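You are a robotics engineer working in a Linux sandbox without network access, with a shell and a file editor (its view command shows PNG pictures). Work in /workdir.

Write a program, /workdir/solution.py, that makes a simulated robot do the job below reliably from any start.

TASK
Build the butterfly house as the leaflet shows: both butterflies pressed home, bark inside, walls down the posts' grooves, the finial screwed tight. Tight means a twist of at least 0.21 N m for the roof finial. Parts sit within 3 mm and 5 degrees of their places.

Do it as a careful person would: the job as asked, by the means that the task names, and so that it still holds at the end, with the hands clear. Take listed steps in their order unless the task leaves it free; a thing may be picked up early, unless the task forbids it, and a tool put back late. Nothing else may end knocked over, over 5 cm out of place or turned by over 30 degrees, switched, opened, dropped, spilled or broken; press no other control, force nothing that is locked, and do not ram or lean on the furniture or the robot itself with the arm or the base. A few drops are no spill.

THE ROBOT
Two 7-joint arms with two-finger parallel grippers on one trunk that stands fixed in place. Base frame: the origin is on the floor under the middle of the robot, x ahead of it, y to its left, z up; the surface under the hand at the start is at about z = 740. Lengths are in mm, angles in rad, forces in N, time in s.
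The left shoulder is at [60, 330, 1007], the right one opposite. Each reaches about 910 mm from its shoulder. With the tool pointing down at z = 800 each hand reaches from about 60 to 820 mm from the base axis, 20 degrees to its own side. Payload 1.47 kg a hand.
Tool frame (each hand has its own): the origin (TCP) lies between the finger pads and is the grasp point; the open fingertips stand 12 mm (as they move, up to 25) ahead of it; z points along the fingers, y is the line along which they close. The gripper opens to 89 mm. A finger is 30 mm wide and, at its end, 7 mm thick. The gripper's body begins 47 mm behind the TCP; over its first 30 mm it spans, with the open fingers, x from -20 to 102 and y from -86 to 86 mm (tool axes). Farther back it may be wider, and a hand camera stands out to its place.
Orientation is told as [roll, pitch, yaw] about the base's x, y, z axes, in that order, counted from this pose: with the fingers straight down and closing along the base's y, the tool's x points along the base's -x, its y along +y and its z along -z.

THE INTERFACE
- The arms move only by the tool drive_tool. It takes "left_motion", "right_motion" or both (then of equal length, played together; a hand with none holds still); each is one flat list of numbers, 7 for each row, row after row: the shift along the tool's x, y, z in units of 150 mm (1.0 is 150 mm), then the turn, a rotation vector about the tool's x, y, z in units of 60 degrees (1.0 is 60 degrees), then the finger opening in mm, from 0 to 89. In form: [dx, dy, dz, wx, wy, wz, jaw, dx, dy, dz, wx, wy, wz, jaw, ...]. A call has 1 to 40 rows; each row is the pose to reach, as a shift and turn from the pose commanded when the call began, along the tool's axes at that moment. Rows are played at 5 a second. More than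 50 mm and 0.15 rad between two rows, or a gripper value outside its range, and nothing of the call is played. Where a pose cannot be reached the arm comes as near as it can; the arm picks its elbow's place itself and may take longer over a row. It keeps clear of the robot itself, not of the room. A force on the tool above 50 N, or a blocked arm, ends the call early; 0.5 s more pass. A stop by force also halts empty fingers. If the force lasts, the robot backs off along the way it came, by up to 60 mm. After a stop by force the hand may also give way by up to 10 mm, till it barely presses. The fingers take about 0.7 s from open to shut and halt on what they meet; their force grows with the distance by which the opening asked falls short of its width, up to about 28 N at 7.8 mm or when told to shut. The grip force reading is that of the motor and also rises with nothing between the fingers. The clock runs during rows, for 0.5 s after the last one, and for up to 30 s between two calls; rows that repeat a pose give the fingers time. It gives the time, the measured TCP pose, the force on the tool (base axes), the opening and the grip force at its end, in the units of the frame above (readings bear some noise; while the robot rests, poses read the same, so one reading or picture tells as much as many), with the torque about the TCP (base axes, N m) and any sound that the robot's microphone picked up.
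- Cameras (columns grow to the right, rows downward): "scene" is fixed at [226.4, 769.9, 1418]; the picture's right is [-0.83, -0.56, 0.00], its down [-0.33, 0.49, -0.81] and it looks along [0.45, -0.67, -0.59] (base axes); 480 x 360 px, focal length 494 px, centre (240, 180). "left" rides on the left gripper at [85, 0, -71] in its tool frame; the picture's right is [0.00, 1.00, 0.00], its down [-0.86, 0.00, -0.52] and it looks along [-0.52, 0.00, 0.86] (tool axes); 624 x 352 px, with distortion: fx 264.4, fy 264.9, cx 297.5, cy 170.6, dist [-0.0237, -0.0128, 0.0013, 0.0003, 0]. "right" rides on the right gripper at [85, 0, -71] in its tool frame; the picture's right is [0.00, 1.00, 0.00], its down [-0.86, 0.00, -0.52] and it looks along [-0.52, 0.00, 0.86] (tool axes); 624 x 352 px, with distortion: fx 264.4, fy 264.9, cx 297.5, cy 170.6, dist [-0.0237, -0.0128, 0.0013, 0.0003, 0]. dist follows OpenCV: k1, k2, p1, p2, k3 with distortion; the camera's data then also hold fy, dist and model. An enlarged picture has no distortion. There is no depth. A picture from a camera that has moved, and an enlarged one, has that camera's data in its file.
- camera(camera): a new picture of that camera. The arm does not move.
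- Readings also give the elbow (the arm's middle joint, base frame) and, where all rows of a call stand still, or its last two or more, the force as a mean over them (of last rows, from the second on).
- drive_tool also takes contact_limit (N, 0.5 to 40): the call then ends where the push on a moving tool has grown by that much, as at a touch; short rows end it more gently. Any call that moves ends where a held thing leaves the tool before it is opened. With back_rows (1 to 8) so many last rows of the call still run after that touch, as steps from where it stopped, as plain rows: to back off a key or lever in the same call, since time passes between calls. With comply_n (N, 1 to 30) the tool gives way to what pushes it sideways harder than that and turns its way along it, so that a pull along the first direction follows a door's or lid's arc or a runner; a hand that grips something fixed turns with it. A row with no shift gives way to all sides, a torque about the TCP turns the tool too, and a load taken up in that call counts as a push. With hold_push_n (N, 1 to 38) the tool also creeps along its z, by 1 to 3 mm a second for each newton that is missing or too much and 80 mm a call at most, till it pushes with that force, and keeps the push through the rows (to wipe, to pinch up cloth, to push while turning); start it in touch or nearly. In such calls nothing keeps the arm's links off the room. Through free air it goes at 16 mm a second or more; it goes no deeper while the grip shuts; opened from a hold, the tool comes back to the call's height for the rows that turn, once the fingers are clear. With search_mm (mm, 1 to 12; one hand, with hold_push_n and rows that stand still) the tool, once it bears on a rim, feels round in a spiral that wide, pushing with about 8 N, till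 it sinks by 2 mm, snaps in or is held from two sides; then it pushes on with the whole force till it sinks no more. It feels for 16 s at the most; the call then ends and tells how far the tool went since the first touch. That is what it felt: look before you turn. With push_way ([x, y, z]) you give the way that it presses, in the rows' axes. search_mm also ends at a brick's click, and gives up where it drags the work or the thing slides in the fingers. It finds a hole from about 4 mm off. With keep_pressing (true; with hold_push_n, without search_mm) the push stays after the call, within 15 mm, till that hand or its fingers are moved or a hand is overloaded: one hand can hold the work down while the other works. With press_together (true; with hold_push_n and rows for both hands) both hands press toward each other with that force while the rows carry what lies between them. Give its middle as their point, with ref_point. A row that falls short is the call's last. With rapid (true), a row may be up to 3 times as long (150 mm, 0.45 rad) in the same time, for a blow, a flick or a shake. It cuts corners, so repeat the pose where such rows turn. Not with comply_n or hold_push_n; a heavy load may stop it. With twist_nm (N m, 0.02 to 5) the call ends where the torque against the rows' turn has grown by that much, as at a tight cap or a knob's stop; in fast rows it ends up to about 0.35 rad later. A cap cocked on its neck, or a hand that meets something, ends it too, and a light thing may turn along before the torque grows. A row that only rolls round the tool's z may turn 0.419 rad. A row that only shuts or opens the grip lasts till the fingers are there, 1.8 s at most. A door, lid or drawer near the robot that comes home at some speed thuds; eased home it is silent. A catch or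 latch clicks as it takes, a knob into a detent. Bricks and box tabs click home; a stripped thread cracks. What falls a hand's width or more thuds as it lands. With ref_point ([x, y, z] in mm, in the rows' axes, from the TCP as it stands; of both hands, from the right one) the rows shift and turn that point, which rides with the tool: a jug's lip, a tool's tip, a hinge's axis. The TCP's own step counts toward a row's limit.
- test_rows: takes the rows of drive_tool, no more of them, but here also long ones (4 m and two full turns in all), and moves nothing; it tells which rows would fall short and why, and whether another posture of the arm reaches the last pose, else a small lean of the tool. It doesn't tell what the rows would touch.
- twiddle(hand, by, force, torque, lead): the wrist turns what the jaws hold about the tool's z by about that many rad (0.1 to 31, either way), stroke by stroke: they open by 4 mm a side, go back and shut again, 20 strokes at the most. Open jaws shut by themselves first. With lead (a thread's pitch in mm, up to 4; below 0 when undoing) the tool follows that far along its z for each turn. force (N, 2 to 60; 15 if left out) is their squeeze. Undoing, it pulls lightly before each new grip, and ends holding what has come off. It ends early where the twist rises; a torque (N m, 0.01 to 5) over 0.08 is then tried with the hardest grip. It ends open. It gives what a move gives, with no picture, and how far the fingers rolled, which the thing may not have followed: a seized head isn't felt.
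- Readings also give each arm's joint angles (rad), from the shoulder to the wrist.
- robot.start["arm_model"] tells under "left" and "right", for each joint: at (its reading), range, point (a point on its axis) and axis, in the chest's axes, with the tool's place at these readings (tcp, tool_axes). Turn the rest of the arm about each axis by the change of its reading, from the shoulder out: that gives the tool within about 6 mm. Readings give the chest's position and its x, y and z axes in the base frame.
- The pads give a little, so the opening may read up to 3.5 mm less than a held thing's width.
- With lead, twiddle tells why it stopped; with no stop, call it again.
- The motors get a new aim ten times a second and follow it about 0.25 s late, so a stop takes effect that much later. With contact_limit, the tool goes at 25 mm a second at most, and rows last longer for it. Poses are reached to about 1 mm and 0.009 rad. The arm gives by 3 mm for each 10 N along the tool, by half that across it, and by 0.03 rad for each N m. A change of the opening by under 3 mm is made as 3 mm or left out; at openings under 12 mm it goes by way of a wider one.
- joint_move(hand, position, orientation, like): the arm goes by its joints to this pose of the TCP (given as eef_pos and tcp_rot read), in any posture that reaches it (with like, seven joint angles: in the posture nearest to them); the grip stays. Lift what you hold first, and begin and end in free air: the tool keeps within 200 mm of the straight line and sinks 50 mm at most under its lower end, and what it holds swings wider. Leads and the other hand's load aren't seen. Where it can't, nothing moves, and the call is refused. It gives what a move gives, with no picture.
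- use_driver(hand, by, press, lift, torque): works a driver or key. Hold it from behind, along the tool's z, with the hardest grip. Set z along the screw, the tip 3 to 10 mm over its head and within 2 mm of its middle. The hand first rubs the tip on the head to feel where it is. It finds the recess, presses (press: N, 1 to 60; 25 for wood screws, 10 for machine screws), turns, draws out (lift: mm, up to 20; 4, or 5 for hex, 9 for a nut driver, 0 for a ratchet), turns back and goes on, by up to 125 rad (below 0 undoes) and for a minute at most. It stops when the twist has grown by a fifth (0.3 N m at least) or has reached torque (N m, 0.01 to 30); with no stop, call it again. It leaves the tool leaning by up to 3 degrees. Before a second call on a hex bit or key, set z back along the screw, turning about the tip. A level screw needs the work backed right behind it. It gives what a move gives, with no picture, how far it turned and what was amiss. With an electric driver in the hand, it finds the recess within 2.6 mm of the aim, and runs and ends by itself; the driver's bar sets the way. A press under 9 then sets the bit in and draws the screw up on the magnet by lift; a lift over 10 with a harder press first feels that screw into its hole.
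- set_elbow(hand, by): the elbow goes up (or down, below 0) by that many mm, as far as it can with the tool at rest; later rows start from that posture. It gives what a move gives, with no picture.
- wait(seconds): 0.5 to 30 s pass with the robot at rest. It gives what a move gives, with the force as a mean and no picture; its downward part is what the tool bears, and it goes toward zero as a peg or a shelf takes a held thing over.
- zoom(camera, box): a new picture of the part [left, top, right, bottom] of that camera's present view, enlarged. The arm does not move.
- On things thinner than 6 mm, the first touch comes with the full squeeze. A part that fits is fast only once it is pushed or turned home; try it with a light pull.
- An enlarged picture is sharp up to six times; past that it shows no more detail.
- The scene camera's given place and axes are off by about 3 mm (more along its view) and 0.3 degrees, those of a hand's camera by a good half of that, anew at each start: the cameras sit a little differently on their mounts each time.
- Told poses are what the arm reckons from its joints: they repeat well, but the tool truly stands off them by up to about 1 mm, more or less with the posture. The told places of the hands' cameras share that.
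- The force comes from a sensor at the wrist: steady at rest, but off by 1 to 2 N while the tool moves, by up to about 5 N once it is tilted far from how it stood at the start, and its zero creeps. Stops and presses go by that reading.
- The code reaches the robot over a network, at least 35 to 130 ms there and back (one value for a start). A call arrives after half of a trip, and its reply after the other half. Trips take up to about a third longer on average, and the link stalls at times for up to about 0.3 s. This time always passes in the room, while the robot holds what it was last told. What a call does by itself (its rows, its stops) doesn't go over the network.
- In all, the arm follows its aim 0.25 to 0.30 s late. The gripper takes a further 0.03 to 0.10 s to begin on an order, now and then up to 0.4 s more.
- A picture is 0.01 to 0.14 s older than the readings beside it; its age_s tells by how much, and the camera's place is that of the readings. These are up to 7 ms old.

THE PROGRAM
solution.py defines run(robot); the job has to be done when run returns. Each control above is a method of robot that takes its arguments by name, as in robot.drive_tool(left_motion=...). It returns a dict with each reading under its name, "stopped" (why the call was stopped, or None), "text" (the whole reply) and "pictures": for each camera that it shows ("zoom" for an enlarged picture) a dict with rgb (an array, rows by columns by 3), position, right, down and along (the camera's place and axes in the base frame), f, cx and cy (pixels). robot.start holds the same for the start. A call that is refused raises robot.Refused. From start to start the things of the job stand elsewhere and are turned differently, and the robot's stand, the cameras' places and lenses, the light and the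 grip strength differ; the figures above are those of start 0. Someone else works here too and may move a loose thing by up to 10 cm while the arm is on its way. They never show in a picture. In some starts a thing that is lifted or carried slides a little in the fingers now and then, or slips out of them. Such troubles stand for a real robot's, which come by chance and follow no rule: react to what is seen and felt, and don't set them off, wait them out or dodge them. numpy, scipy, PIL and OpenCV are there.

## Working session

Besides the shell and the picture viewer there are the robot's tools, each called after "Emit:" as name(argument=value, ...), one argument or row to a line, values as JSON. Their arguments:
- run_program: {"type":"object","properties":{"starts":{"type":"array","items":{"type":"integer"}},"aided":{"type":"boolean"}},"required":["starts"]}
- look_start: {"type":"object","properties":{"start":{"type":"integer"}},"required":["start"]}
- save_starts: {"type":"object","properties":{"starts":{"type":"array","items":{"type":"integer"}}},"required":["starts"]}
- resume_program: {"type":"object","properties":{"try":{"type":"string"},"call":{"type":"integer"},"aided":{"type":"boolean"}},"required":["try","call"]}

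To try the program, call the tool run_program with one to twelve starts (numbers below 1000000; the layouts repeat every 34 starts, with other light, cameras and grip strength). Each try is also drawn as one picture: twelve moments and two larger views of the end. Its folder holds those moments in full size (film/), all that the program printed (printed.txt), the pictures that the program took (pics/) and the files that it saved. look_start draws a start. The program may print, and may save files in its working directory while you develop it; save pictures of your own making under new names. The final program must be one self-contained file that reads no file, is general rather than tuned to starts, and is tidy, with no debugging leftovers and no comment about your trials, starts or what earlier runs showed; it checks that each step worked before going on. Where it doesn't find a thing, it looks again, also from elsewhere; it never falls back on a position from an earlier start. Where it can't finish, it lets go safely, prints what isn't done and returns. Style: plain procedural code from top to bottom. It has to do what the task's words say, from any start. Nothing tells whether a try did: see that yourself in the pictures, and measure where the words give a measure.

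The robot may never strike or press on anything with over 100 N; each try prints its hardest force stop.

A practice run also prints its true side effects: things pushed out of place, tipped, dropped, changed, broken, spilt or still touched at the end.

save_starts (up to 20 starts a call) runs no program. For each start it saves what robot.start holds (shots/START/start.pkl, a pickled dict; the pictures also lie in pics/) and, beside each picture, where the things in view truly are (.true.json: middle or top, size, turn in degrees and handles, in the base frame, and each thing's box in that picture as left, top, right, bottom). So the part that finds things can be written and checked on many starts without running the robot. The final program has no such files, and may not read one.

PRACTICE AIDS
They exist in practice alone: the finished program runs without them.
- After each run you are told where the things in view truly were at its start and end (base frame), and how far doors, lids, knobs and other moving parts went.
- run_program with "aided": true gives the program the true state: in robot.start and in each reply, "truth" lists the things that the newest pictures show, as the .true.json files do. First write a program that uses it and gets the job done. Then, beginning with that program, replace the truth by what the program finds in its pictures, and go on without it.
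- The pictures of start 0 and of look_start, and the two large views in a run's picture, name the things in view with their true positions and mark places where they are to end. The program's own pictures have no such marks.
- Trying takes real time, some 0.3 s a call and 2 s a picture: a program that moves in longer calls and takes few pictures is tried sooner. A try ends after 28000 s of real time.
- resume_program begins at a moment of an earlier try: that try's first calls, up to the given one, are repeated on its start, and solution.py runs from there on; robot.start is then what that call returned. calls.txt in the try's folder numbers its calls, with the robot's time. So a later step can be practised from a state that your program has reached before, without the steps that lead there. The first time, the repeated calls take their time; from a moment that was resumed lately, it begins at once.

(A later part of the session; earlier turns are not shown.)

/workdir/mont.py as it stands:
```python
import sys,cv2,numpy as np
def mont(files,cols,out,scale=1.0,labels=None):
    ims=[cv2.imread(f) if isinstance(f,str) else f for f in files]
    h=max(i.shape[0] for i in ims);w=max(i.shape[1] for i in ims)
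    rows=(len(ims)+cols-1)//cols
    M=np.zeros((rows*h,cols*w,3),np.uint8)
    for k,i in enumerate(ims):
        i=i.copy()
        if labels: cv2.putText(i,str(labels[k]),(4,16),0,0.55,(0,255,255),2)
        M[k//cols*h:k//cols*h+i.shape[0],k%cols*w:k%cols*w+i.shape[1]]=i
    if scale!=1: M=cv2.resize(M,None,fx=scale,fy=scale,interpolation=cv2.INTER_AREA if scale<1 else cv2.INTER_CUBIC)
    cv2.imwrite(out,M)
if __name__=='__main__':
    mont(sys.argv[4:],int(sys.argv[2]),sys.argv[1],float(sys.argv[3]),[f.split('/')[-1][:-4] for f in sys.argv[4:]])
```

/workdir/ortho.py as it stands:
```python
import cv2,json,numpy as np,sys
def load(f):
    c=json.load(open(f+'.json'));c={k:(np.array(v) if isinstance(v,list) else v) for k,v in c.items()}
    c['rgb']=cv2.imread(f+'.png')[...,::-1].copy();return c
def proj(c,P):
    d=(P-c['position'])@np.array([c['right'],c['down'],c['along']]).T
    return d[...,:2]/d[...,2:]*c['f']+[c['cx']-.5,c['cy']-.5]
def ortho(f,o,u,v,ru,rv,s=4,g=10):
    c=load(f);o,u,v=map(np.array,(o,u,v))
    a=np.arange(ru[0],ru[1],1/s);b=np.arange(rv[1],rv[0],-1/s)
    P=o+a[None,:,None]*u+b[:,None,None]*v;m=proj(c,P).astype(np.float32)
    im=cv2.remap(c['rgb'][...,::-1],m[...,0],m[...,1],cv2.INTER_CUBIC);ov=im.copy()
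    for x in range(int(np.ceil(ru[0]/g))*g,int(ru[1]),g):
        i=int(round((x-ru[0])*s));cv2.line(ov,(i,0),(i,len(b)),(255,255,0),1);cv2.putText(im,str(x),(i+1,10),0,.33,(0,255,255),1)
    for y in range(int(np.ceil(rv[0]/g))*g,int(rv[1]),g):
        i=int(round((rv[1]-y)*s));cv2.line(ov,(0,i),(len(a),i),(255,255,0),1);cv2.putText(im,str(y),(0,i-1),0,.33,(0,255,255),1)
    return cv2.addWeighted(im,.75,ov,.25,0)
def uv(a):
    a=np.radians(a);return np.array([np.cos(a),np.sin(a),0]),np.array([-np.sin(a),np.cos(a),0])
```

```bash
cd /workdir; cat src/h_build.py; cat t37.py; cat dev.py | sed -n 1,400p | head -150
```

```text
# ---------------------------------------------------------------- the job

PITCH = 1.0
THREAD = 6.0
TIGHT = 0.24
TORQUES = (0.3, 0.35, 0.4)
# How far aside, above and askew a part may be in its seat before it is sent home.
LEEWAY = {**dict.fromkeys(WALLS, (5, 125, 4)), "finial": (5, 14, 8), "roof": (4, 4.5, 4), "bark": (9, 4.5, 10)}


def open_seats(step, floor):
    return [seat for seat in step if not any(t["done"] and norm((t["seat"] - seat[1])[:3, 3]) < 8 for t in members(floor))]


def is_over(thing, seat, floor):
    """Whether a part is in this seat of the floor, though it may still have to be sent home."""
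    kind, middle = thing["kind"], SHAPES[thing["kind"]]["middle"]
    if thing["base"] is not floor or kind != seat[0]:
        return False
    home = alike(kind, seat[1], thing["seat"])
    x, y, z = at(thing["seat"], middle) - at(home, middle)
    aside, above, angle = LEEWAY.get(kind, (2.5, 4.5, 4))
    return np.hypot(x, y) < aside and z < above and apart(home, thing["seat"])[1] < angle


def note_done(thing, seat, floor):
    seat_in(thing, floor, floor["pose"] @ alike(seat[0], seat[1], inv(floor["pose"]) @ thing["pose"]))
    thing["done"] = True


def next_route(seats, floor):
    """The part to move next, its seat, its route and the effort. Easy routes come first, and the far posts."""
    held = [t for t in NOW["things"] if t["held"]]
    if all(seat[0] == "post" for seat in seats):
        seats = sorted(seats, key=lambda seat: -sum(norm((t["pose"] - floor["pose"] @ seat[1])[:3, 3])
                                                    for t in things_of("post") if not t["done"] and t["pose"] is not None))
    for effort in range(4):
        for seat in seats:
            routes = [(thing, seat, route(thing, goal_for(seat, floor), effort), effort) for thing in held or things_of(seat[0])
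                      if thing["kind"] == seat[0] and not thing["done"] and thing["pose"] is not None
                      and is_free(thing, floor["pose"] @ seat[1], floor)]
            routes = [r for r in routes if r[2]]
            if routes:
                return min(routes, key=lambda r: sum(map(cost, r[2])))
    return None


def in_the_way(floor, T):
    """The small parts that lie where the floor would."""
    return [t for t in obstacles(floor) if t["kind"] in SMALL and t["base"] is None
            and clearance(placed(t["pose"], part_balls(t["kind"])), [dict(floor, pose=T)], 20.0, -np.inf) < 14]


def move_aside(thing, reserved):
    """The best move that puts a part out of the way, if it can be so that it is ready for its last move."""
    last = [(hand, grasp) for hand in HANDS for grasp in grasps(thing["kind"]) if will_do(thing["kind"], grasp)]
    places = standing_places(thing, reserved)
    ready = [place for place in places if any(way_at(thing, place, *hold) for hold in last)]
    return min(moves_to(thing, ready) or moves_to(thing, places + lying_places(thing, reserved)), key=cost, default=None)


def rehearse(floor, T):
    """Plans the job with the floor at this pose. Returns how many seats would stay open, and the moves that lay it there."""
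    saved, moves, missed = [dict(t) for t in NOW["things"]], [], 0
    for thing in in_the_way(floor, T) + [floor] if T is not floor["pose"] else ():
        if thing is floor:
            ranked = sorted(moves_to(floor, [spot("floor", T, None, 0)]), key=cost)
            move = next((move for move in ranked[:4] if can_carry(floor, *move)), None)
        else:
            move = move_aside(thing, dict(floor, pose=T))
        if move is None:
            missed = np.inf
            break
        moves.append((thing, *move))
        seat_in(thing, move[1]["place"]["base"], move[1]["pose"])
    for step in STEPS if not missed else ():
        while found := next_route(open_seats(step, floor), floor):
            set_pose(found[0], T @ found[1][1])
            note_done(*found[:2], floor)
            missed += 0.2 * max(0, found[3] - 1)
            missed += found[0]["kind"] in BUTTERFLIES and not ways_to_press(found[0], found[0]["pose"])
        missed += len(open_seats(step, floor))
    for thing, state in zip(NOW["things"], saved):
        thing.update(state)
    return missed, moves


def floor_spots(floor):
    """Spots for the floor, those first at which both hands can work well."""
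    outline = np.array([(x, y, 12, 0) for x in range(-72, 73, 9) for y in range(-132, 67, 9)
                        if abs(x) == 72 or y in (-132, 66) or x % 36 == (y + 105) % 36 == 0], float)
    grid = np.array(list(itertools.product(range(490, 620, 10), range(-200, 221, 15), range(-180, 180, 10))))
    poses = np.array([yawed(yaw, (x, y, TABLE)) for x, y, yaw in grid])
    balls, others = placed(poses, outline), obstacles(floor, *members(floor))
    room = clearance(balls, [t for t in others if t["kind"] not in SMALL], 70.0, -np.inf)
    costs = np.abs(grid[:, 0] - 530) / 25 + np.abs(np.abs(grid[:, 2]) - 90) / 20 + 60 / room.clip(1) \
        + norm(poses[:, :3, 3] - floor["pose"][:3, 3]) / 150 + norm(poses[:, :3, 0] - floor["pose"][:3, 0]) / 3
    for thing in others:
        if thing["kind"] in SMALL:
            costs += 1.5 * (clearance(balls, [thing], 20.0, -np.inf) < 15)
    costs[(room < 10) | (balls[..., 0].min(1) < 410)] = np.inf
    while np.isfinite(costs.min()):
        best = poses[costs.argmin()]
        yield best
        costs[(norm(poses[:, :3, 3] - best[:3, 3]) < 35) & (poses[:, :3, 0] @ best[:3, 0] > 0.93)] = np.inf


def site_floor(floor):
    """Lays the floor where the hands can reach all of the house."""
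    least, plan = np.inf, []
    for T in [floor["pose"]] * at_rest(floor)[1] + list(itertools.islice(floor_spots(floor), 12)):
        if least > 0.1 and not things_of("roof")[0]["done"]:
            missed, moves = rehearse(floor, T)
            missed += 0.05 * bool(moves) + 0.5 * (T[0, 3] > 595 and not members(floor))
            if missed < least:
                least, plan = missed, moves
    for thing, pick, drop in plan:
        if not take(thing, pick, drop["pose"][:3, 3]):
            return
        let_go(thing, drop["place"]["base"], carry(thing, drop))
        if apart(thing["pose"], drop["pose"])[0] > 12:
            return
    if least < 1 or not plan:
        NOW["site"] = floor["pose"]


def hold_down(hand, floor):
    """Holds the house still for the other hand, by pressing on its roof from the side with the shut fingertips."""
    others = obstacles() + arm_things(OTHER[hand]) + [dict(kind="whirl", pose=tool(OTHER[hand]))]
    ways = []
    for face, skew, lean, roll in itertools.product(range(0, 360, 90), (-30, 0, 30), (75, 85), (0, 90, 270)):
        T = floor["pose"] @ yawed(face) @ leaning((-56, 0, 206), skew, lean, roll) @ pose((0, 0, -tip_reach(0)))
        path = [T, T @ pose((0, 0, -BACK_OFF)), shifted(T, -14 * Z)]
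        room = clearance(placed(np.array(path[:2]), gripper_balls(0)), others, 10.0).min()
        arm = reach(hand, path, others) if room > 2 else None
        if arm:
            ways.append((arm[1] + abs(skew) / 30 + 6 / room + norm(arm[0][1] - reading(hand, "joint angles")) / 3, path, arm[0]))
    if not ways:
        raise Trouble("the house cannot be held")
    _, (T, back, _), arm = min(ways, key=lambda way: way[0])
    set_gap(hand, 0)
    travel(hand, arm[1])
    steer(hand, T, contact_limit=5)
    steer(hand, shifted(T, -22 * Z), speed=10, contact_limit=3)
    play(hand, [NOW["aim"][hand]] * 10, hold_push_n=14, push_way=(-tool(hand)[2, :3]).tolist(), keep_pressing=True)
    return T, back


def turn_finial(thing, by, torque):
    """Turns the finial down the rod, stroke by stroke. Tells whether it met resistance."""
    hand = thing["held"]
    reply = order("twiddle", hand=hand, by=by, lead=PITCH, force=15, torque=torque)
    NOW["aim"][hand], NOW["gap"][hand] = tool(hand), thing["grasp"]["open"]
    thing["sunk"] += reply["fingers rolled"] / (2 * np.pi) * PITCH
    return bool(reply["stopped"])


def twist_taken(thing):
    """The twist that the finial takes from the hardest grip."""
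    hand, twists = thing["held"], [0]
    start = NOW["aim"][hand]
    rest()
    slack = reading(hand, "moment")[2]
    set_gap(hand, 0)
    for turn in (4, 8, 12) if holds(hand, thing["grasp"]["width"]) else ():
        play(hand, [start @ yawed(turn)])
        twists.append(reading(hand, "moment")[2] - slack)
    set_gap(hand, thing["grasp"]["open"])
    glide(hand, start)
    return max(twists)


def screw_on(thing, floor, home):
    """Screws the gripped finial tight and lets go. Its first turns centre the house, which is then held still."""
    helper, way_back = OTHER[thing["held"]], ()
    if thing["sunk"] < 1:
        turn_finial(thing, 12, TORQUES[0])
    with contextlib.suppress(Trouble):
        way_back = hold_down(helper, floor)
    for torque in TORQUES:
        while thing["sunk"] < THREAD + 3 and not turn_finial(thing, 14, torque):
            pass
        thing["done"] = thing["sunk"] > THREAD - 2.5 and twist_taken(thing) > TIGHT
        if thing["done"]:
            break
    for T in way_back:
        steer(helper, T, speed=60)
    let_go(thing, floor, home)
    if not thing["done"]:
        thing["sunk"] = min(thing["sunk"], THREAD)
        raise Trouble("the finial is not tight")


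def doubt_bark():
    """Has the bark looked at once more, before the roof hides it."""
    for thing in things_of("bark"):
        thing["done"] = False


def send_home(thing, seat, floor):
    """Presses a part that is in its seat all the way down."""
    kind, home = thing["kind"], floor["pose"] @ alike(seat[0], seat[1], thing["seat"])
    if kind == "finial":
        way = cheapest(way_at(thing, present_spot(thing), hand, grasp)
                       for hand in HANDS for grasp in grasps(kind) if will_do(kind, grasp))
        if way is None or not grip(thing, way, home[:3, 3]):
            raise Trouble("the finial could not be gripped on its rod")
        screw_on(thing, floor, floor["pose"] @ seat[1])
    elif kind in BUTTERFLIES:
        if push_home(thing, home, 44) > 1.5 and "snap" not in NOW["heard"]:
            raise Trouble(f"the {kind} did not snap in")
    elif kind in WALLS and (thing["pose"] - home)[2, 3] > 2.5:
        if push_home(thing, home, 15) > 2.5:
            raise Trouble(f"the {kind} sticks in its grooves")
    elif kind == "post" and thing["was"] is not None:
        if not is_as_noted(thing, look_closely(thing, look_down(floor))):
            return
    elif kind == "bark":
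        thing["leans"] = leans(thing, seat[1])
        if thing["leans"] and thing["drags"] < 6 and (way := way_to_right(thing, floor["pose"] @ seat[1])):
            return set_upright(thing, way)
    note_done(thing, seat, floor)
    if kind == "front wall":
        doubt_bark()


def make_move(seats, floor):
    """Takes one part one move nearer to its seat."""
    for thing, seat in itertools.product(members(floor), seats):
        if not thing["done"] and is_over(thing, seat, floor):
            return send_home(thing, seat, floor)
    found = next_route(seats, floor)
    if found is None:
        for thing in things_of(*(seat[0] for seat in seats)) * (not any(map(load, HANDS))):
            if thing["pose"] is not None and not thing["base"] and thing["drags"] < 6 and (way := way_to_drag(thing)):
                return drag(thing, way)
        NOW.pop("site")
        for thing in NOW["things"]:
            thing["failed"] = ()
        raise Trouble("no part can be brought to its seat")
    thing, _, ((pick, drop), *later), _ = found
    if thing["held"]:
        park(OTHER[thing["held"]], drop["pose"][:3, 3])
    elif not take(thing, pick, drop["pose"][:3, 3] + drop["place"]["sunk"] * Z):
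        return
    if drop is ANYWHERE:
        return put_down(thing)
    if later and "arm" in later[0][0]["place"]:
        return hand_over(thing, drop, later[0][0])
    T = carry(thing, drop)
    if not later and thing["kind"] == "finial":
        thing["sunk"] = 0
        return screw_on(thing, floor, T)
    thing["done"] = not later and thing["kind"] in BUTTERFLIES and "snap" in NOW["heard"]
    let_go(thing, drop["place"]["base"], T)


def work_on(seats, floor, troubles):
    """Makes the next move, after clearing up what the last troubles have left."""
    for thing in filter(None, map(load, HANDS)):
        check_grip(thing)
        if troubles and not lost():
            look_at_held(thing)
            note_failure(thing, thing["held"], thing["grasp"])
    if (troubles or lost()) and not look_for_lost() and any(t["kind"] in ("floor", *(s[0] for s in seats)) for t in lost()):
        NOW["vain searches"] += 1
        raise Trouble("not found: " + ", ".join(t["kind"] for t in lost()))
    if troubles and seats[0][0] == "roof" and not (things_of("roof")[0]["held"] or things_of("roof")[0]["base"]):
        return doubt_bark()
    sited = "site" in NOW and apart(NOW["site"], floor["pose"])[0] < 15
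    for thing in filter(None, map(load, HANDS)):
        if "site" not in NOW or troubles > 3:
            return put_down(thing)
    if sited or any(map(load, HANDS)):
        make_move(seats, floor)
    else:
        site_floor(floor)


def build():
    """Works through the leaflet, for as long as it gets on."""
    floor, troubles, idle, most = things_of("floor")[0], 0, 0, 0
    while idle < 24 and NOW["vain searches"] < 5:
        seats = next(filter(None, (open_seats(step, floor) for step in STEPS)), None)
        if seats is None:
            break
        try:
            work_on(seats, floor, troubles)
            troubles = 0
        except Exception as trouble:
            print(f"{trouble}; trying again")
            troubles += 1
        done = sum(t["done"] for t in NOW["things"])
        idle, most = (idle + 1) * (done <= most), max(done, most)


def begin(robot):
    NOW.clear()
    NOW.update(robot=robot, read=dict(robot.start), things=[], heard="", wood={}, gauged=set(),
               **{"at rest": True, "vain searches": 0})
    NOW.update(aim={hand: tool(hand) for hand in HANDS}, gap=dict.fromkeys(HANDS, 89), mount=dict.fromkeys(HANDS, np.zeros(3)))
    add_thing("leaflet", pose((LEAFLET, 0, TABLE)))
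    add_thing("floor")
    for kind, stock in STOCK.items():
        rack = add_thing(kind)
        for part, (_, seat) in zip(stock, SEATS[kind]):
            add_thing(part, None, rack, seat)
    for kind in ("roof", *BUTTERFLIES, "cup", "finial"):
        add_thing(kind)


def run(robot):
    begin(robot)
    build()
    for thing in filter(None, map(load, HANDS)):
        with contextlib.suppress(Trouble):
            put_down(thing)
    for hand in HANDS:
        with contextlib.suppress(Trouble):
            rise(hand)
            park(hand)
    missing = [seat[0] for step in STEPS for seat in open_seats(step, things_of("floor")[0])]
    missing += ["bark upright" for thing in things_of("bark") if thing.get("leans")]
    print("Not done: " + ", ".join(missing) if missing else "The butterfly house is built.")
import dev,mock,time,sys,glob,json
from dev import *
from picmap import picmap
dev.begin(mock.Robot(0))
calls,z,p=picmap('034_start63');pic={c:p[i] for i,(c,t) in enumerate(z)}
def VV(cs):
    vs=[V(f'runs/034_start63/pics/{pic[c]:03d}_zoom') for c in cs]
    for v in vs: v['blockers']=[]
    return vs
fl=built(63,yawed(90,(587,26,740)),2);model=model_of(fl);vs=VV((587,600,705))
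best=max((fit_edges(model,yawed(90,(x,y,740)),doubt(4,.2,2,.5),vs,[],searches=2) for x in (575,581,587) for y in (20,26,32,40,50)),key=lambda f:f['match']);print(ypr(best['pose']),best['match'])
P=yawed(ypr(best['pose'])[3],(*best['pose'][:2,3],740));fl=built(63,P,2);th=things_of('post')[3];vs=VV((630,646,727))
for t,x in zip(things_of('post'),[x for x in STEPS[2] if not (at(P,x[1][:3,3])[:2]>P[:2,3]).all()]): set_pose(t,P@x[1]);note_done(t,x,fl)
known=blockers(th);fs=[]
for roll in range(0,360,30):
  for y in (-28,-20):
    T=P@pose((y,-72,41),rot(X*100*DEG)@rot(Z*roll*DEG));fs.append(fit_edges(SHAPES['post'],T,loose_errors(SHAPES['post'],T,6),vs,known,searches=2))
f=max(fs,key=lambda f:f['match']);print(ypr(f['pose']),f['match'],at(f['pose'],[(0,0,0),(0,0,161)]))
seat_in(th,None,f['pose'])
v=VV((786,))[0];U=inv(v['from base']);j=json.load(open(f'runs/034_start63/pics/{pic[797]:03d}_zoom.json'));print(j)
C=pose(j['position'],np.array([j['right'],j['down'],j['along']]).T)@inv(CAMERA);print(ypr(C),C[:3,2])
r=route(th,goal_for([x for x in STEPS[2] if (at(P,x[1][:3,3])[:2]>P[:2,3]).all()][0],fl),2)
for pick,drop in r[:1]:
    h=pick['hand'];U=pick['pose']@pick['grasp']['tool'];print(h,pick['grasp']['lean'],ypr(U))
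    dev.tool=lambda hand:U;dev.reading=lambda hand,n:pick['postures'][0];th.update(held=h,grasp=pick['grasp']);t=time.time();print(dev.way_out(th),time.time()-t)
import sys,os,json,time
sys.path.insert(0,'/workdir')
import glob as _g
for _f in sorted(_g.glob(os.environ.get('SRC','/workdir/src')+'/*.py')): exec(compile(open(_f).read(),_f,'exec'))
from ortho import load as load_pic
from mont import mont
np.set_printoptions(precision=2,suppress=True,linewidth=170)
def V(f,corr=(0,0,0)):
    c=load_pic(f);return make_view(c,tuple(np.round(c['position']/3)),corr)
def draw(view,items,blockers=[],scale=1,im=None):
    im=cv2.resize(view['rgb'][...,::-1],None,fx=scale,fy=scale,interpolation=cv2.INTER_CUBIC) if im is None else im
    for model,T in items:
        p,px,n,l=visible_edges(model,T,view,blockers+view['blockers'],most=900)
        if not len(p): continue
        w,s=edge_peaks(view,px,n,7);ok=(s*np.exp(-.5*(w/1.2)**2)).max(1)>.3
        for q,o in zip(px,ok): cv2.circle(im,tuple(np.rint(((q+.5)*scale-.5)*8).astype(int)),5,(0,255,0) if o else (255,0,255),-1,cv2.LINE_AA,3)
    return im
def ypr(T):
    return np.r_[T[:3,3],Rotation.from_matrix(T[:3,:3]).as_euler('ZYX')/DEG]
import pickle
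SURV=[0,4,5,6,9,17,22,27,32]
def survey_data(s):
    vs,tr=pickle.load(open(f'/workdir/runs/011_start{s}/views.pkl','rb'))
    for v in vs:
        v['smooth']=cv2.GaussianBlur(v['rgb'].astype(np.float32),(0,0),0.7);v['blockers']=[(gripper_solids(round(v['gap']))[:-3],v['tool'],1.5)]
    return vs,tr
def remount(v,corr):
    C=shifted(inv(v['from base']),inv(v['from base'])[:3,:3]@corr);return dict(v,eye=C[:3,3],**{'from base':inv(C)})
KIND={'butterfly house floor':'floor','grooved corner post':'post','plain back wall':'back wall','one-slot side wall':'side wall','three-slot front wall':'front wall','bark strip':'bark','butterfly house roof':'roof','copper nectar cup':'cup','roof finial':'finial','orange stem butterfly':'orange butterfly','blue stem butterfly':'blue butterfly'}
def true_pose(t):
    k=KIND[t['name']];c=np.array(t['centre'])
    mid={'floor':(0,-33,122),'post':(0,0,80.5),'bark':(0,0,62.5),'roof':(0,0,34.5),'cup':(0,0,14),'finial':(0,0,20)}.get(k,(0,0,74.5) if 'wall' in k else (0,2,29.5))
    R=rot(Z*(t['yaw']+(90 if k=='bark' else 0))*DEG)
    if 'butterfly' in k or t['tilt']>30: R=R@rot(X*t['tilt']*DEG)
    T=pose(c,R)@pose(-np.array(mid))
    if k in('floor','roof','cup') and t['tilt']==0 and abs(T[2,3]-740)<1.1: T[2,3]=740
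    return k,T
@functools.cache
def tiles_of(s):
    vs,tr=survey_data(s);o={}
    for h in HANDS:
        c=mount_error([v for v in vs if v['hand']==h and v['tag']=='cal'][0])
        o[h]=[remount(v,c) for v in vs if v['hand']==h and v['tag'] in('full','tile','cal')]
    return o,[true_pose(t) for t in tr]
def ortho_m(views,T,ru,rv,s=3,g=10):
    a=np.arange(ru[0],ru[1],1/s);b=np.arange(rv[1],rv[0],-1/s)
    P=at(T,np.stack(np.broadcast_arrays(a[None],b[:,None],0.),-1));im=np.zeros(P.shape[:2]+(3,),np.uint8)
    for v in sorted(views,key=lambda v:v['f']):
        px=project(v,P)[0];ok=in_picture(v,px);im[ok]=cv2.remap(v['rgb'][...,::-1],px.astype(np.float32),None,cv2.INTER_CUBIC)[ok]
    ov=im.copy()
    for x in range(int(np.ceil(ru[0]/g))*g,int(ru[1]),g):
        i=int(round((x-ru[0])*s));cv2.line(ov,(i,0),(i,len(b)),(255,255,0),1)
        if x%(2*g)==0: cv2.putText(im,str(x),(i+1,10),0,.33,(0,0,255),1)
    for y in range(int(np.ceil(rv[0]/g))*g,int(rv[1]),g):
        i=int(round((rv[1]-y)*s));cv2.line(ov,(0,i),(len(a),i),(255,255,0),1);cv2.putText(im,str(y),(0,i-1),0,.33,(0,0,255),1)
    return cv2.addWeighted(im,.75,ov,.25,0)
def true_racks(tr):
    W=[T for k,T in tr if 'wall' in k];P=[T for k,T in tr if k=='post'];B=sorted([T for k,T in tr if k=='bark'],key=lambda T:-T[1,3]);o={}
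    F=[T for k,T in tr if k=='front wall'][0];Bk=[T for k,T in tr if k=='back wall'][0];d=(Bk-F)[:3,3]
    c=np.mean([T[:3,3] for T in W],0);o['wall rack']=yawed(np.arctan2(d[1],d[0])/DEG-np.arctan2(100,-104)/DEG,(*c[:2],740))
    P=sorted(P,key=lambda T:T[1,3]);d=(P[-1]-P[0])[:3,3];c=np.mean([T[:3,3] for T in P],0);o['post rack']=yawed(np.arctan2(d[1],d[0])/DEG,(*c[:2],740))
    d=(B[1]-B[0])[:3,3];o['bark rack']=yawed(np.arctan2(d[1],d[0])/DEG,(*B[0][:2,3],740))@pose((91,0,0))
    return o
ALL=("leaflet","floor","wall rack","bark rack","post rack","roof","side wall","side wall","back wall","front wall","post","post","post","post","bark","bark","orange butterfly","blue butterfly","cup","finial")
def versus(thing,tr):
    "distance of the middle and angle to the nearest true pose"
    k=thing['kind'];c=[T for j,T in tr if j==k]
    if not c or thing['pose'] is None: return (0,0)
    m=SHAPES[k]['middle'];T=thing['pose'];U=min(c,key=lambda U:norm(at(U,m)-at(T,m)))
    n={'roof':4,'cup':72,'bark':2,'post rack':2,'wall rack':2}.get(k,2 if 'wall' in k else 1)
    return norm(at(U,m)-at(T,m)),(min(apart(U,T@yawed(360*i/n))[1] for i in range(n)) if k!='finial' else abs(np.arccos(T[2,2])-np.arccos(U[2,2]))/DEG)
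def world(tr):
    "things from a truth list"
    NOW['things']=[];tr=[true_pose(t) for t in tr if t['name'] in KIND];R={}
    for k,T in true_racks(tr).items(): R[k]=add_thing(k);R[k]['pose']=T@pose((0,2.5,0)) if k=='wall rack' else T
    add_thing('leaflet',pose((868,0,740)))
    for k,T in tr:
        t=add_thing(k);seat_in(t,R.get('wall rack' if k in WALLS else k+' rack'),T)
LOGF=[None]
def log(*a):
    if LOGF[0] is None: LOGF[0]=open('log.txt','w')
    print('%6.1f'%NOW['read']['t'],*a,file=LOGF[0],flush=True)
def start_no(): return int(os.path.basename(os.getcwd()).split('start')[1]) if 'start' in os.getcwd() else int(os.environ.get('START',0))
def status(h):
    r=NOW['read'];return f"{h[0]} at {ypr(tool(h))[:3].round(1)} gap {r[h+'_finger_gap']} f {r[h+'_ft_force']} m {r[h+'_moment']}"
STD=('t','text','pictures','truth','stopped','chest position','chest axes')
TRUTH={};COUNT=[0]
def spy(pictures=True):
    "log calls and fits; save overlays"
    g=globals();_order=g['order'];_fit=g['fit_edges']
    def order(control,**a):
        r=_order(control,**a);COUNT[0]+=1
        if r.get('truth'): TRUTH['now']=r['truth']
        if control!='zoom':
            h=a.get('hand') or ('left' if 'left_motion' in a else 'right' if 'right_motion' in a else TRUTH.get('hand','left'));TRUTH['hand']=h
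            ex={k:v for k,v in r.items() if k not in STD and not k.startswith(('left_','right_','stopped')) and 'joints allow' not in k}
            log('#%d'%COUNT[0],control[:5],{k:v for k,v in a.items() if 'motion' not in k and k not in('hand','position','orientation','like','push_way')} or '',status(h),(r.get('stopped') or '').split(':')[-1][:45],ex or '')
        return r
    def fit_edges(model,T0,errors,views,blockers,about=None,searches=1):
        f=_fit(model,T0,errors,views,blockers,about,searches);who=sys._getframe(1);name=who.f_code.co_name
        if name=='<listcomp>' or name=='<genexpr>': who=sys._getframe(2);name=who.f_code.co_name
        if name=='fit_anew': who=sys._getframe(2);name=who.f_code.co_name
        if name in('refit','refit_held','is_gone','side_view','let_go','leans'):
            th=who.f_locals.get('thing') or who.f_locals['base'];k=th['kind'];tr=[true_pose(t) for t in TRUTH.get('now',[]) if KIND.get(t['name'])==k];d=''
            if tr:
                m=SHAPES[k]['middle'];U=min((T for _,T in tr),key=lambda U:norm(at(U,m)-at(f['pose'],m)));d='vs truth %s'%(at(f['pose'],m)-at(U,m)).round(1)
            n=COUNT[0];log('   FIT',name,k,'m%.2f'%f['match'],'len%d'%f['length'],'moved %.1f mm %.1f deg'%apart(T0,f['pose']),ypr(f['pose']).round(1),'err',error_at(f,f['pose'][:3,3]).round(2),d)
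            if pictures:
                os.makedirs('fits',exist_ok=True)
                pickle.dump(dict(kind=k,T0=T0,fit=f,errors=errors,about=about,views=[{a:b for a,b in v.items() if a not in('smooth','shares','blockers')}|dict(bl=[(b[1],len(b[0])) for b in v['blockers']]) for v in views],things=[(t['kind'],t['pose'] if not t['held'] else tool(t['held'])@t['grip'],t is th,t['base'] is th) for t in NOW['things']]),open(f'fits/{n:04d}_{name}_{k.replace(" ","")}.pkl','wb'))
                cv2.imwrite(f'fits/{n:04d}_{name}_{k.replace(" ","")}.jpg',np.vstack([draw(v,[(model,f['pose'])],blockers) for v in views]),[1,85])
        return f
    g['order']=order;g['fit_edges']=fit_edges
def gauge():
    for h in HANDS:
        set_gap(h,89);e=mount_error(take_view(h,(130,200,470,352)));log('mount',h,e)
        if e is not None: NOW['mount'][h]=e

def sheet(run,names,cols=2,out='tmp/a.png',scale=1):
    "names: 'prefix:index' of overlay strips"
    ims=[]
    for n in names:
        n,_,i=n.partition(':');f=sorted(_g.glob(f'/workdir/runs/{run}/fits/*{n}*.jpg'))[0];im=cv2.imread(f);k=im.shape[0]//350
        ims+=[im[350*j:350*j+350] for j in ([int(c) for c in i] if i else range(k)) if j<k]
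    ims+=[ims[0]*0]*(-len(ims)%cols)
    im=np.vstack([np.hstack(ims[i:i+cols]) for i in range(0,len(ims),cols)]);cv2.imwrite('/workdir/'+out,cv2.resize(im,None,fx=scale,fy=scale,interpolation=cv2.INTER_AREA))
def rec(run,name):
    "a saved fit: kind, T0, fit, views, things"
    r=pickle.load(open(sorted(_g.glob(f'/workdir/runs/{run}/fits/*{name}*.pkl'))[0],'rb'))
    for v in r['views']:
        v['smooth']=cv2.GaussianBlur(v['rgb'].astype(np.float32),(0,0),0.7);v['blockers']=[(gripper_solids(round(v['gap']))[:-3],v['tool'],1.5)]+[(gripper_solids(40),T,2.) for T,n in v['bl'][1:2]]
    r['known']=[(SHAPES[k]['solids'],T,1.) for k,T,me,member in r['things'] if T is not None and not me and not member and k!='leaflet'];return r
def shrink(v,point,most=6):
    k=most/(v['f']/norm(point-v['eye']))
    if k>=1: return v
    w,h=int(624*k),int(350*k);k=w/624;rgb=cv2.resize(v['rgb'],None,fx=k,fy=k,interpolation=cv2.INTER_AREA)
    return dict(v,rgb=rgb,smooth=cv2.GaussianBlur(rgb.astype(np.float32),(0,0),0.7),f=v['f']*k,centre=(v['centre']+.5)*k-.5)
def narrate():
    "log the main events"
    g=globals()
    def wrap(name,before=None,after=None):
        f=g[name]
        def w(*a,**k):
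            if before: log(*before(*a))
            try: r=f(*a,**k)
            except Trouble as e:
                if name=='work_on': log('TROUBLE',e)
                raise
            except Exception:
                import traceback
```

```bash
cd /workdir; grep -n "def built" -A14 dev.py; grep -n "def state63" -A32 dev.py; grep -n "def only_floor" -A16 dev.py; grep -n "def inject" -A45 dev.py; cat make.py; cat allsmoke.sh
```

```text
171:def built(start,P,upto=7):
172-    "the world of a layout with the house built on a floor at P"
173-    from truths import truth
174-    world(truth(start%34));fl=things_of('floor')[0];fl['pose']=P;NOW['site']=P
175-    for step in STEPS[:upto]:
176-        for x in step:
177-            t=[t for t in things_of(x[0]) if not t['done']][0];set_pose(t,P@x[1]);note_done(t,x,fl)
178-    return fl
179-SEEN={}
180-def true_seats(tag):
181-    "log how far the parts in the house truly are from their seats"
182-    tr=[(t,*true_pose(t)) for t in TRUTH.get('now',[]) if t['name'] in KIND];F=[T for t,k,T in tr if k=='floor']
183-    if not F: return
184-    o=[]
185-    for i,(k,S,_) in enumerate(x for step in STEPS for x in step):
278:def state63():
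279-    g=globals();_b=g['begin'];_m=g['make_move']
280-    def begin(robot):
281-        _b(robot);fl=built(63,yawed(89,(588,-1,740)),2)
282-        for t,x in zip(things_of('post'),[x for x in STEPS[2] if not (at(fl['pose'],x[1][:3,3])[:2]>fl['pose'][:2,3]).all()]): set_pose(t,fl['pose']@x[1]);note_done(t,x,fl)
283-        lose(things_of('post')[3]);things_of('post')[3]['was']=pose((700,-20,760));look_for_lost()
284-    def make_move(seats,floor):
285-        if seats[0][0] in WALLS: NOW['vain searches']=9
286-        else: _m(seats,floor)
287-    _w=g['way_out']
288-    def way_out(t): r=_w(t);log('NOTE way out',r);return r
289-    g.update(begin=begin,make_move=make_move,way_out=way_out)
273:def only_floor(lean):
274-    "practice only: site the floor with this lean, then stop"
275-    HANDLES['floor']=[(c,a,w,[x for x in l if abs(x[0])==lean]) for c,a,w,l in HANDLES['floor']];g=globals();_m=g['make_move']
276-    def make_move(*a): NOW['vain searches']=9
277-    g['make_move']=make_move
278-def state63():
279-    g=globals();_b=g['begin'];_m=g['make_move']
280-    def begin(robot):
281-        _b(robot);fl=built(63,yawed(89,(588,-1,740)),2)
282-        for t,x in zip(things_of('post'),[x for x in STEPS[2] if not (at(fl['pose'],x[1][:3,3])[:2]>fl['pose'][:2,3]).all()]): set_pose(t,fl['pose']@x[1]);note_done(t,x,fl)
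283-        lose(things_of('post')[3]);things_of('post')[3]['was']=pose((700,-20,760));look_for_lost()
284-    def make_move(seats,floor):
285-        if seats[0][0] in WALLS: NOW['vain searches']=9
286-        else: _m(seats,floor)
287-    _w=g['way_out']
288-    def way_out(t): r=_w(t);log('NOTE way out',r);return r
289-    g.update(begin=begin,make_move=make_move,way_out=way_out)
215:def inject(chance,seed=0,most=6,cases=True):
216-    g=globals();rng=np.random.default_rng(start_no()+1000*seed);S=dict(rows=None,n=0,case=False,notfound=0)
217-    _play,_carry,_find,_work=g['play'],g['carry'],g['find'],g['work_on']
218-    def carry(thing,way):
219-        k=thing['kind'];p=chance.get(k,chance.get('wall',0) if k in WALLS else chance.get('butterfly',0) if k in BUTTERFLIES else 0)
220-        d=norm((tool(way['hand'])-way['pose']@inv(thing['grip']))[:3,3])
221-        S['rows']=int(rng.uniform(0,1)*(d/20+6)) if rng.random()<p and S['n']<most and thing.get('drops',0)<1 else None
222-        try: return _carry(thing,way)
223-        finally: S['rows']=None
224-    def play(hand,poses,**o):
225-        th=load(hand)
226-        if S['rows'] is None or not th or sys._getframe(1).f_code.co_name!='travel': return _play(hand,poses,**o)
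227-        if S['rows']>=len(poses): S['rows']-=len(poses);return _play(hand,poses,**o)
228-        k=S['rows'];S['rows']=None;S['n']+=1;S['case']=cases;th['drops']=th.get('drops',0)+1
229-        part=list(poses[:k+3]);gaps=[0]*k+[min(89,th['grasp']['width']+12)]*3
230-        rows=[float(v) for T,gp in zip(part,gaps) for s in [inv(NOW['aim'][hand])@T] for v in (*s[:3,3]/150,*rotvec(s)/(60*DEG),gp)]
231-        order('drive_tool',**{hand+'_motion':rows});NOW['aim'][hand]=tool(hand);set_gap(hand,min(89,th['grasp']['width']+12));order('wait',seconds=2);set_gap(hand,0)
232-        r=order('camera',camera='scene');cv2.imwrite(f'drop{S["n"]}.jpg',order('zoom',camera='scene',box=[60.,20.,420.,290.])['pictures']['zoom']['rgb'][...,::-1])
233-        log('NOTE DROP',S['n'],th['kind'],'from',at(tool(hand)@th['grip'],SHAPES[th['kind']]['middle']).round(),'truth',truth_of(th['kind']));true_seats('drop')
234-        return False
235-    def find(thing,views,*a):
236-        if S['case']: S['case']=False;save_case(S['n'])
237-        return _find(thing,views,*a)
238-    def work_on(seats,floor,troubles):
239-        if troubles>=7 or S['notfound']>=2:
240-            S['notfound']=0;th=next((t for t in lost()+NOW['things'] if t['kind'] in [s[0] for s in seats] and not t['done'] and (t['pose'] is None or t.get('drops'))),None) or next(t for t in NOW['things'] if t['kind'] in [s[0] for s in seats] and not t['done'])
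241-            order('camera',camera='scene');log('NOTE GIVE UP',th['kind'],truth_of(th['kind']));raise GiveUp(th)
242-        try: r=_work(seats,floor,troubles);S['notfound']=0;return r
243-        except Trouble as e: S['notfound']=(S['notfound']+1)*str(e).startswith('not found');raise
244-    _build=g['build']
245-    def build():
246-        while True:
247-            try: return _build()
248-            except GiveUp as e:
249-                th=e.args[0]
250-                if th['kind'] in('floor','post','roof','finial'): return
251-                if th['held']: put_down(th)
252-                step=next(s for s in STEPS if any(x[0]==th['kind'] for x in s));x=next(x for x in open_seats(step,things_of('floor')[0]) if x[0]==th['kind'])
253-                step[:]=[y for y in step if y is not x];th['drops']=9
254-                NOW['things']=[t for t in NOW['things'] if t is not th or t['pose'] is not None]
255-    g.update(play=play,carry=carry,find=find,work_on=work_on,build=build)
256-def state_of(run,name=''):
257-    "the noted things as they were at the last saved fit (with this prefix)"
258-    r=pickle.load(open(sorted(_g.glob(f'/workdir/runs/{run}/fits/{name}*.pkl'))[-1],'rb'));NOW['things']=[]
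259-    for k,T,me,member in r['things']: add_thing(k,T)
260-    for t in NOW['things']:
"make.py: the final file. make.py dev: the same with logging (a frozen copy of src)"
import sys,glob,shutil,os,time
if len(sys.argv)>1:
    d='/workdir/tmp/frozen%d'%time.time();shutil.copytree('/workdir/src',d)
    open('/workdir/solution.py','w').write("""import sys,os; sys.path.insert(0,'/workdir'); os.environ['SRC']='%s'
import dev as D
def run(robot):
    if 'left' not in robot.start.get('pictures',{}): robot.start['pictures']=D.pickle.load(open('/workdir/shots/%%d/start.pkl'%%(D.start_no()%%34),'rb'))['pictures']
    D.spy();D.narrate();%s;D.run(robot);D.verdict();D.log('NOTE end',[t['kind'] for t in D.NOW['things'] if not t['done']][5:])
"""%(d,sys.argv[2] if len(sys.argv)>2 else "pass"))
else: open('/workdir/solution.py','w').write(''.join(open(f).read() for f in sorted(glob.glob('/workdir/src/*.py'))))
#!/bin/bash
# allsmoke.sh N... : two at a time
export OMP_NUM_THREADS=1
printf "%s\n" "$@" | xargs -P 2 -I{} sh -c 'python smoke.py {} 2>&1 | tail -3 | cut -c1-200'
```

```bash
cd /workdir; cat src/d_robot.py; grep -n "def at_rest" -A22 src/e_find.py
```

```text
# ---------------------------------------------------------------- moving and looking

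OTHER = {"left": "right", "right": "left"}
ABOVE_ALL = TABLE + 270


class Trouble(Exception):
    """A step did not go as meant."""


def order(control, **arguments):
    try:
        reply = getattr(NOW["robot"], control)(**arguments)
    except NOW["robot"].Refused as refusal:
        raise Trouble(f"{control} was refused: {refusal}")
    NOW["read"].update(reply)
    NOW["heard"] += str(reply.get("heard", ""))
    NOW["at rest"] = control in ("wait", "zoom")
    return reply


def rest():
    """Lets the arms come to rest, before they look or measure."""
    if not NOW["at rest"]:
        order("wait", seconds=0.5)


def reading(hand, name):
    return np.array(NOW["read"][f"{hand}_{name}"], float)


def tool(hand):
    return pose(reading(hand, "eef_pos"), Rotation.from_euler("xyz", reading(hand, "tcp_rot")).as_matrix() @ DOWN)


def play(hand, poses, **options):
    """Moves the tool through poses, one to a row. Tells whether it got to the last one without a stop."""
    for first in range(0, len(poses), 20):
        part = poses[first:first + 20]
        steps = [inv(NOW["aim"][hand]) @ T for T in part]
        rows = [float(v) for step in steps for v in (*step[:3, 3] / 150, *rotvec(step) / (60 * DEG), NOW["gap"][hand])]
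        reply = order("drive_tool", **{hand + "_motion": rows}, **options)
        distance, angle = apart(tool(hand), part[-1])
        if reply["stopped"] or distance > 3.5 or angle > 2 or "hold_push_n" in options:
            NOW["aim"][hand] = tool(hand)
            return False
        NOW["aim"][hand] = part[-1]
    return True


def glide(hand, goal, speed=120, **options):
    """Moves the tool straight to a pose. Tells whether it got there without a stop."""
    start = NOW["aim"][hand]
    step = inv(start) @ goal
    count = int(max(norm(step[:3, 3]) / (speed / 5), norm(rotvec(step)) / 0.12)) + 1
    return play(hand, [start @ pose(step[:3, 3] * k / count, rot(rotvec(step) * k / count)) for k in range(1, count + 1)],
                **options)


def steer(hand, goal, **options):
    """Moves the tool so that it will read this pose."""
    return glide(hand, goal @ inv(tool(hand)) @ NOW["aim"][hand], **options)


def set_gap(hand, gap):
    NOW["gap"][hand] = gap
    order("drive_tool", **{hand + "_motion": [0.0] * 6 + [float(gap)]})


def load_balls(thing, grip, down):
    """The balls of a held thing in the tool's frame: as it is held, and as it would hang after a slide or a swing."""
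    balls = np.concatenate([part_balls(thing["kind"])] + [placed(t["seat"], part_balls(t["kind"])) for t in members(thing)])
    loose = [shifted(grip, 15 * down)]
    if thing["kind"] == "floor":
        loose += [turned(grip @ yawed(spun), swung * DEG * Y, 12 * Z) for swung, spun in ((7, 7), (-7, -7))]
    return [placed(grip, balls), np.concatenate([placed(T, balls) for T in loose])]


def rider_groups(hand):
    """The balls that ride on a tool: the gripper's and those of its load."""
    thing = load(hand)
    return [gripper_balls(round(float(reading(hand, "finger_gap")) / 4) * 4, True)] \
        + (load_balls(thing, thing["grip"], -tool(hand)[2, :3]) if thing else [])


def riders(hand, groups=3):
    return np.concatenate(rider_groups(hand)[:groups])


def sway_of(thing):
    """By how many degrees a thing may tilt on its way."""
    return 10 if members(thing) else 12 if thing["kind"] == "floor" else 40


def arm_at(hand, q):
    """An arm in a posture, as things that the other one has to keep clear of."""
    frames = forward(hand, q)
    return [dict(kind=kind, pose=frames[k]) for kind, k in (("hand", 7), ("wrist", 7), ("forearm", 4))]


def arm_things(hand):
    """The same for an arm as it stands, with its load."""
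    thing = load(hand)
    return arm_at(hand, reading(hand, "joint angles")) + ([dict(thing, pose=tool(hand) @ thing["grip"])] if thing else [])


def within_range(balls, thing):
    """Which balls could meet a thing if someone had moved it."""
    near = np.zeros(balls.shape[:-1], bool)
    for piece in SHAPES[thing["kind"]]["solids"]:
        points = at(thing["pose"], piece["points"])
        centre = points[:, :2].mean(0)
        near |= (norm(balls[..., :2] - centre) < norm(points[:, :2] - centre).max() + 100) \
            & (balls[..., 2] - balls[..., 3] < points[:, 2].max() + 10)
    return near


def swing(hand, q):
    """Takes an arm to a posture by its joints, if that way is free and the arm finds it. Tells whether it went."""
    tools = forward(hand, np.linspace(reading(hand, "joint angles"), q, 25))[7]
    if clearance(placed(tools, riders(hand)), obstacles()).min() < 8:
        return False
    try:
        reply = order("joint_move", hand=hand, position=tools[-1, :3, 3].tolist(), like=q.tolist(),
                      orientation=Rotation.from_matrix(tools[-1, :3, :3] @ DOWN).as_euler("xyz").tolist())
    except Trouble:
        return False
    if reply["stopped"] or apart(tool(hand), tools[-1])[0] > 5:
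        NOW["aim"][hand] = tool(hand)
        raise Trouble("the arm stopped on its way")
    NOW["aim"][hand] = tools[-1]
    return True


def take_posture(hand, goal):
    """Brings an arm into another posture for the same pose; in short steps, so that the tool hardly moves."""
    start = reading(hand, "joint angles")
    steps = int(np.abs(goal - start).max() / 0.3)
    for q in follow(hand, np.linspace(start, goal, steps + 2)[1:], forward(hand, goal)[7]) if steps else ():
        if not (np.isfinite(strain(q)) and swing(hand, q)):
            break


def travel(hand, goal):
    """Takes an arm to a posture, around whatever stands in the way.

    In free air an empty hand goes by its joints. Near things it first makes sure that they still stand there, and
    it feels its way down."""
    things = [t for t in obstacles() if t["kind"] != "leaflet"]
    unknown = [dict(kind="haze", pose=np.eye(4))] if lost() and lowest(hand) > ABOVE_ALL - 15 else []
    way = find_way(hand, reading(hand, "joint angles"), goal, rider_groups(hand), obstacles() + arm_things(OTHER[hand]) + unknown,
                   load(hand) and sway_of(load(hand)))
    if way is None:
        raise Trouble("there is no free way")
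    for a, b in zip(way, way[1:]):
        tools = forward(hand, np.linspace(a, b, 21))[7]
        count = int(20 * max(max(d / 24, angle / 6) for d, angle in map(apart, tools, tools[1:]))) + 1
        Q = np.linspace(a, b, count + 1)
        tools = forward(hand, Q)[7]
        balls = placed(tools, riders(hand))
        near = np.array([within_range(balls[1:], t) for t in things] + [balls[1:, :, 2] < TABLE + 50])
        sinking = ((balls[:-1, :, 2] - balls[1:, :, 2]) * near.any(0)).max(1) > 3
        care = np.where(sinking, 2, near.any((0, 2)) | bool(load(hand)))
        for level, run in itertools.groupby(range(count), care.__getitem__):
            run = list(run)
            for part in np.array_split(run, len(run) // 9 + 1 if level else int(np.abs(b - a).max() * len(run) / count / 1.7) + 1):
                if norm(tools[part[-1] + 1, :2, 3] - tool(hand)[:2, 3]) > 30:
                    check_ahead(hand, [t for t, close in zip(things, near) if t["kind"] in BIG and close[part].any()])
                if not (level == 0 and swing(hand, Q[part[-1] + 1])
                        or play(hand, tools[part + 1], **dict(contact_limit=10) if level == 2 else {})):
                    if level == 2 and clearance(placed(tool(hand), riders(hand)), things) > 0:
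                        steer(hand, tools[part[0]], speed=60)
                    raise Trouble("the arm stopped on its way")
    take_posture(hand, goal)


def go_to(hand, T):
    way = reach(hand, [T], obstacles() + arm_things(OTHER[hand]))
    if way is None:
        raise Trouble("a pose is out of reach")
    travel(hand, way[0][0])


def lowest(hand):
    return placed(tool(hand), riders(hand, 2))[:, 2].min()


def rise(hand):
    """Takes a hand up above everything on the bench."""
    if lowest(hand) < ABOVE_ALL:
        q = follow(hand, reading(hand, "joint angles")[None], shifted(tool(hand), (ABOVE_ALL + 15 - lowest(hand)) * Z))
        if np.isfinite(q).all():
            with contextlib.suppress(Trouble):
                travel(hand, q[0])


def leaning(place, heading, lean, roll=0):
    """A tool pose that points down and leans toward a heading; with no roll the camera is on the near side."""
    return pose(place, rot(Z * heading * DEG) @ rot(-Y * lean * DEG) @ DOWN @ rot(Z * roll * DEG))


def facing(place, point):
    """A tool pose from which the camera sees a point well above the fingers."""
    x, y, z = np.subtract(point, place)
    return leaning(place, np.arctan2(y, x) / DEG, np.clip(np.arctan2(np.hypot(x, y) + 90, -z) / DEG - 27, 0, 48))


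def park(hand, watched=(570, 0, 800)):
    """Takes a hand out of the other one's way, with its camera toward a point."""
    T = facing((420, SIDE[hand] * 490, 1130), watched)
    distance, angle = apart(tool(hand), T)
    if distance > 10 or angle > 12:
        go_to(hand, T)


def arm_blockers(hand):
    return [(gripper_solids(round(float(reading(hand, "finger_gap")))), tool(hand), 2.0)] \
        + [(SHAPES[t["kind"]]["solids"], t["pose"], 0.0) for t in arm_things(hand)[1:3]]


def blockers(*but):
    """What may hide these things from a camera: the other things, wherever they stand or are held."""
    return [(SHAPES[t["kind"]]["solids"], t["pose"], -0.1 if any(t is b["base"] for b in but) else 1.0)
            for t in obstacles(*but) if t["kind"] != "leaflet"] \
        + [(SHAPES[t["kind"]]["solids"], tool(t["held"]) @ t["grip"], 2.0)
           for t in NOW["things"] if t["held"] and not any(t is b for b in but)]


def take_view(hand, box):
    rest()
    picture = order("zoom", camera=hand, box=[float(v) for v in box])["pictures"]["zoom"]
    view = make_view(picture, (hand, *np.rint(NOW["aim"][hand][:3, 3] / 20)), NOW["mount"][hand])
    view.update(hand=hand, tool=tool(hand), gap=float(reading(hand, "finger_gap")))
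    view["blockers"] = [(gripper_solids(round(view["gap"]))[:-3], view["tool"], 1.5), *arm_blockers(OTHER[hand])]
    return view


def zoom(hand, points, margin=1.2):
    """An enlarged view from a hand's camera that holds these points."""
    lens = NOW["robot"].start["pictures"][hand]
    size = np.array(lens["rgb"].shape[1::-1], float)
    rays = at(inv(tool(hand) @ CAMERA), points)
    least = min(max(1 / 12, lens["f"] / rays[:, 2].clip(10).mean() / 16), 1 / 2)
    rays = (rays[:, :2] / np.maximum(rays[:, 2:], 10)).clip((-1.3, -0.75), (1.3, 0.75))
    r2 = (rays ** 2).sum(1, keepdims=True)
    pixels = rays * (1 + lens["dist"][0] * r2 + lens["dist"][1] * r2 ** 2) * lens["f"] + (lens["cx"], lens["cy"])
    half = size * np.clip((np.ptp(pixels, axis=0) / size).max() * margin / 2, least, 1 / 2)
    middle = ((pixels.min(0) + pixels.max(0)) / 2).clip(half, size - half)
    return take_view(hand, np.r_[middle - half, middle + half])


def mount_error(view):
    """How far a hand's camera sits off its told place, along its own axes, from the rims of the finger pads."""
    half, tip = view["gap"] / 2, tip_reach(view["gap"]) - 0.7
    pads = shape([box((-15, 13), (side * half, side * (half + 0.1)), (tip - 28, tip)) for side in (-1, 1)], step=0.5)
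    x, y, z = pads["edge"].T
    rims = (np.abs(y) < half + 0.01) & ((z > tip - 0.01) | (x < -14.99))
    pads.update({key: pads[key][rims] for key in EDGE_DATA})
    fit = fit_edges(pads, view["tool"], doubt(2.5, 0.02, 0.02), [dict(view, blockers=[])], [], view["eye"], 2)
    return view["from base"][:3, :3] @ (view["tool"] - fit["pose"])[:3, 3] if fit["match"] > 0.6 else None
351:def at_rest(thing):
352-    """A thing's noted pose, made to agree with what it rests on; and whether it rests flat or in a seat."""
353-    kind, T = thing["kind"], thing["pose"]
354-    if thing["base"]:
355-        return at_rest(thing["base"])[0] @ thing["seat"], True
356-    up = T[:3, :3] @ np.rint(T[2, :3])
357-    tilt = np.arccos(T[2, 2].clip(-1, 1)) / DEG
358-    square = tilt < 3 or kind in LONG and unit(up)[2] > np.cos(3 * DEG) and norm(up) < 1.1
359-    U = turned(T, np.cross(up, Z), at(T, SHAPES[kind]["middle"] * (tilt >= 3))) if square else T
360-    height = at(U, SHAPES[kind]["corners"])[:, 2].min() - TABLE
361-    if abs(height) < 4 + square and (square or kind in SMALL and any(abs(tilt - rest[0]) < 4 for rest in RESTS[kind])):
362-        return shifted(U, -height * Z), True
363-    return T, False
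364-
365-
366-def fit_anew(thing, views, shifts):
367-    """The best fit of a thing near its noted pose, of those that are tried with these standard errors."""
368-    model, known = model_of(thing), blockers(thing, *members(thing))
369-    T, flat = at_rest(thing)
370-    fits = []
371-    for shift in shifts:
372-        if not fits or fits[0]["match"] < 0.8:
373-            errors = level_errors(thing, model, T, shift) if flat else loose_errors(model, T, shift)
```

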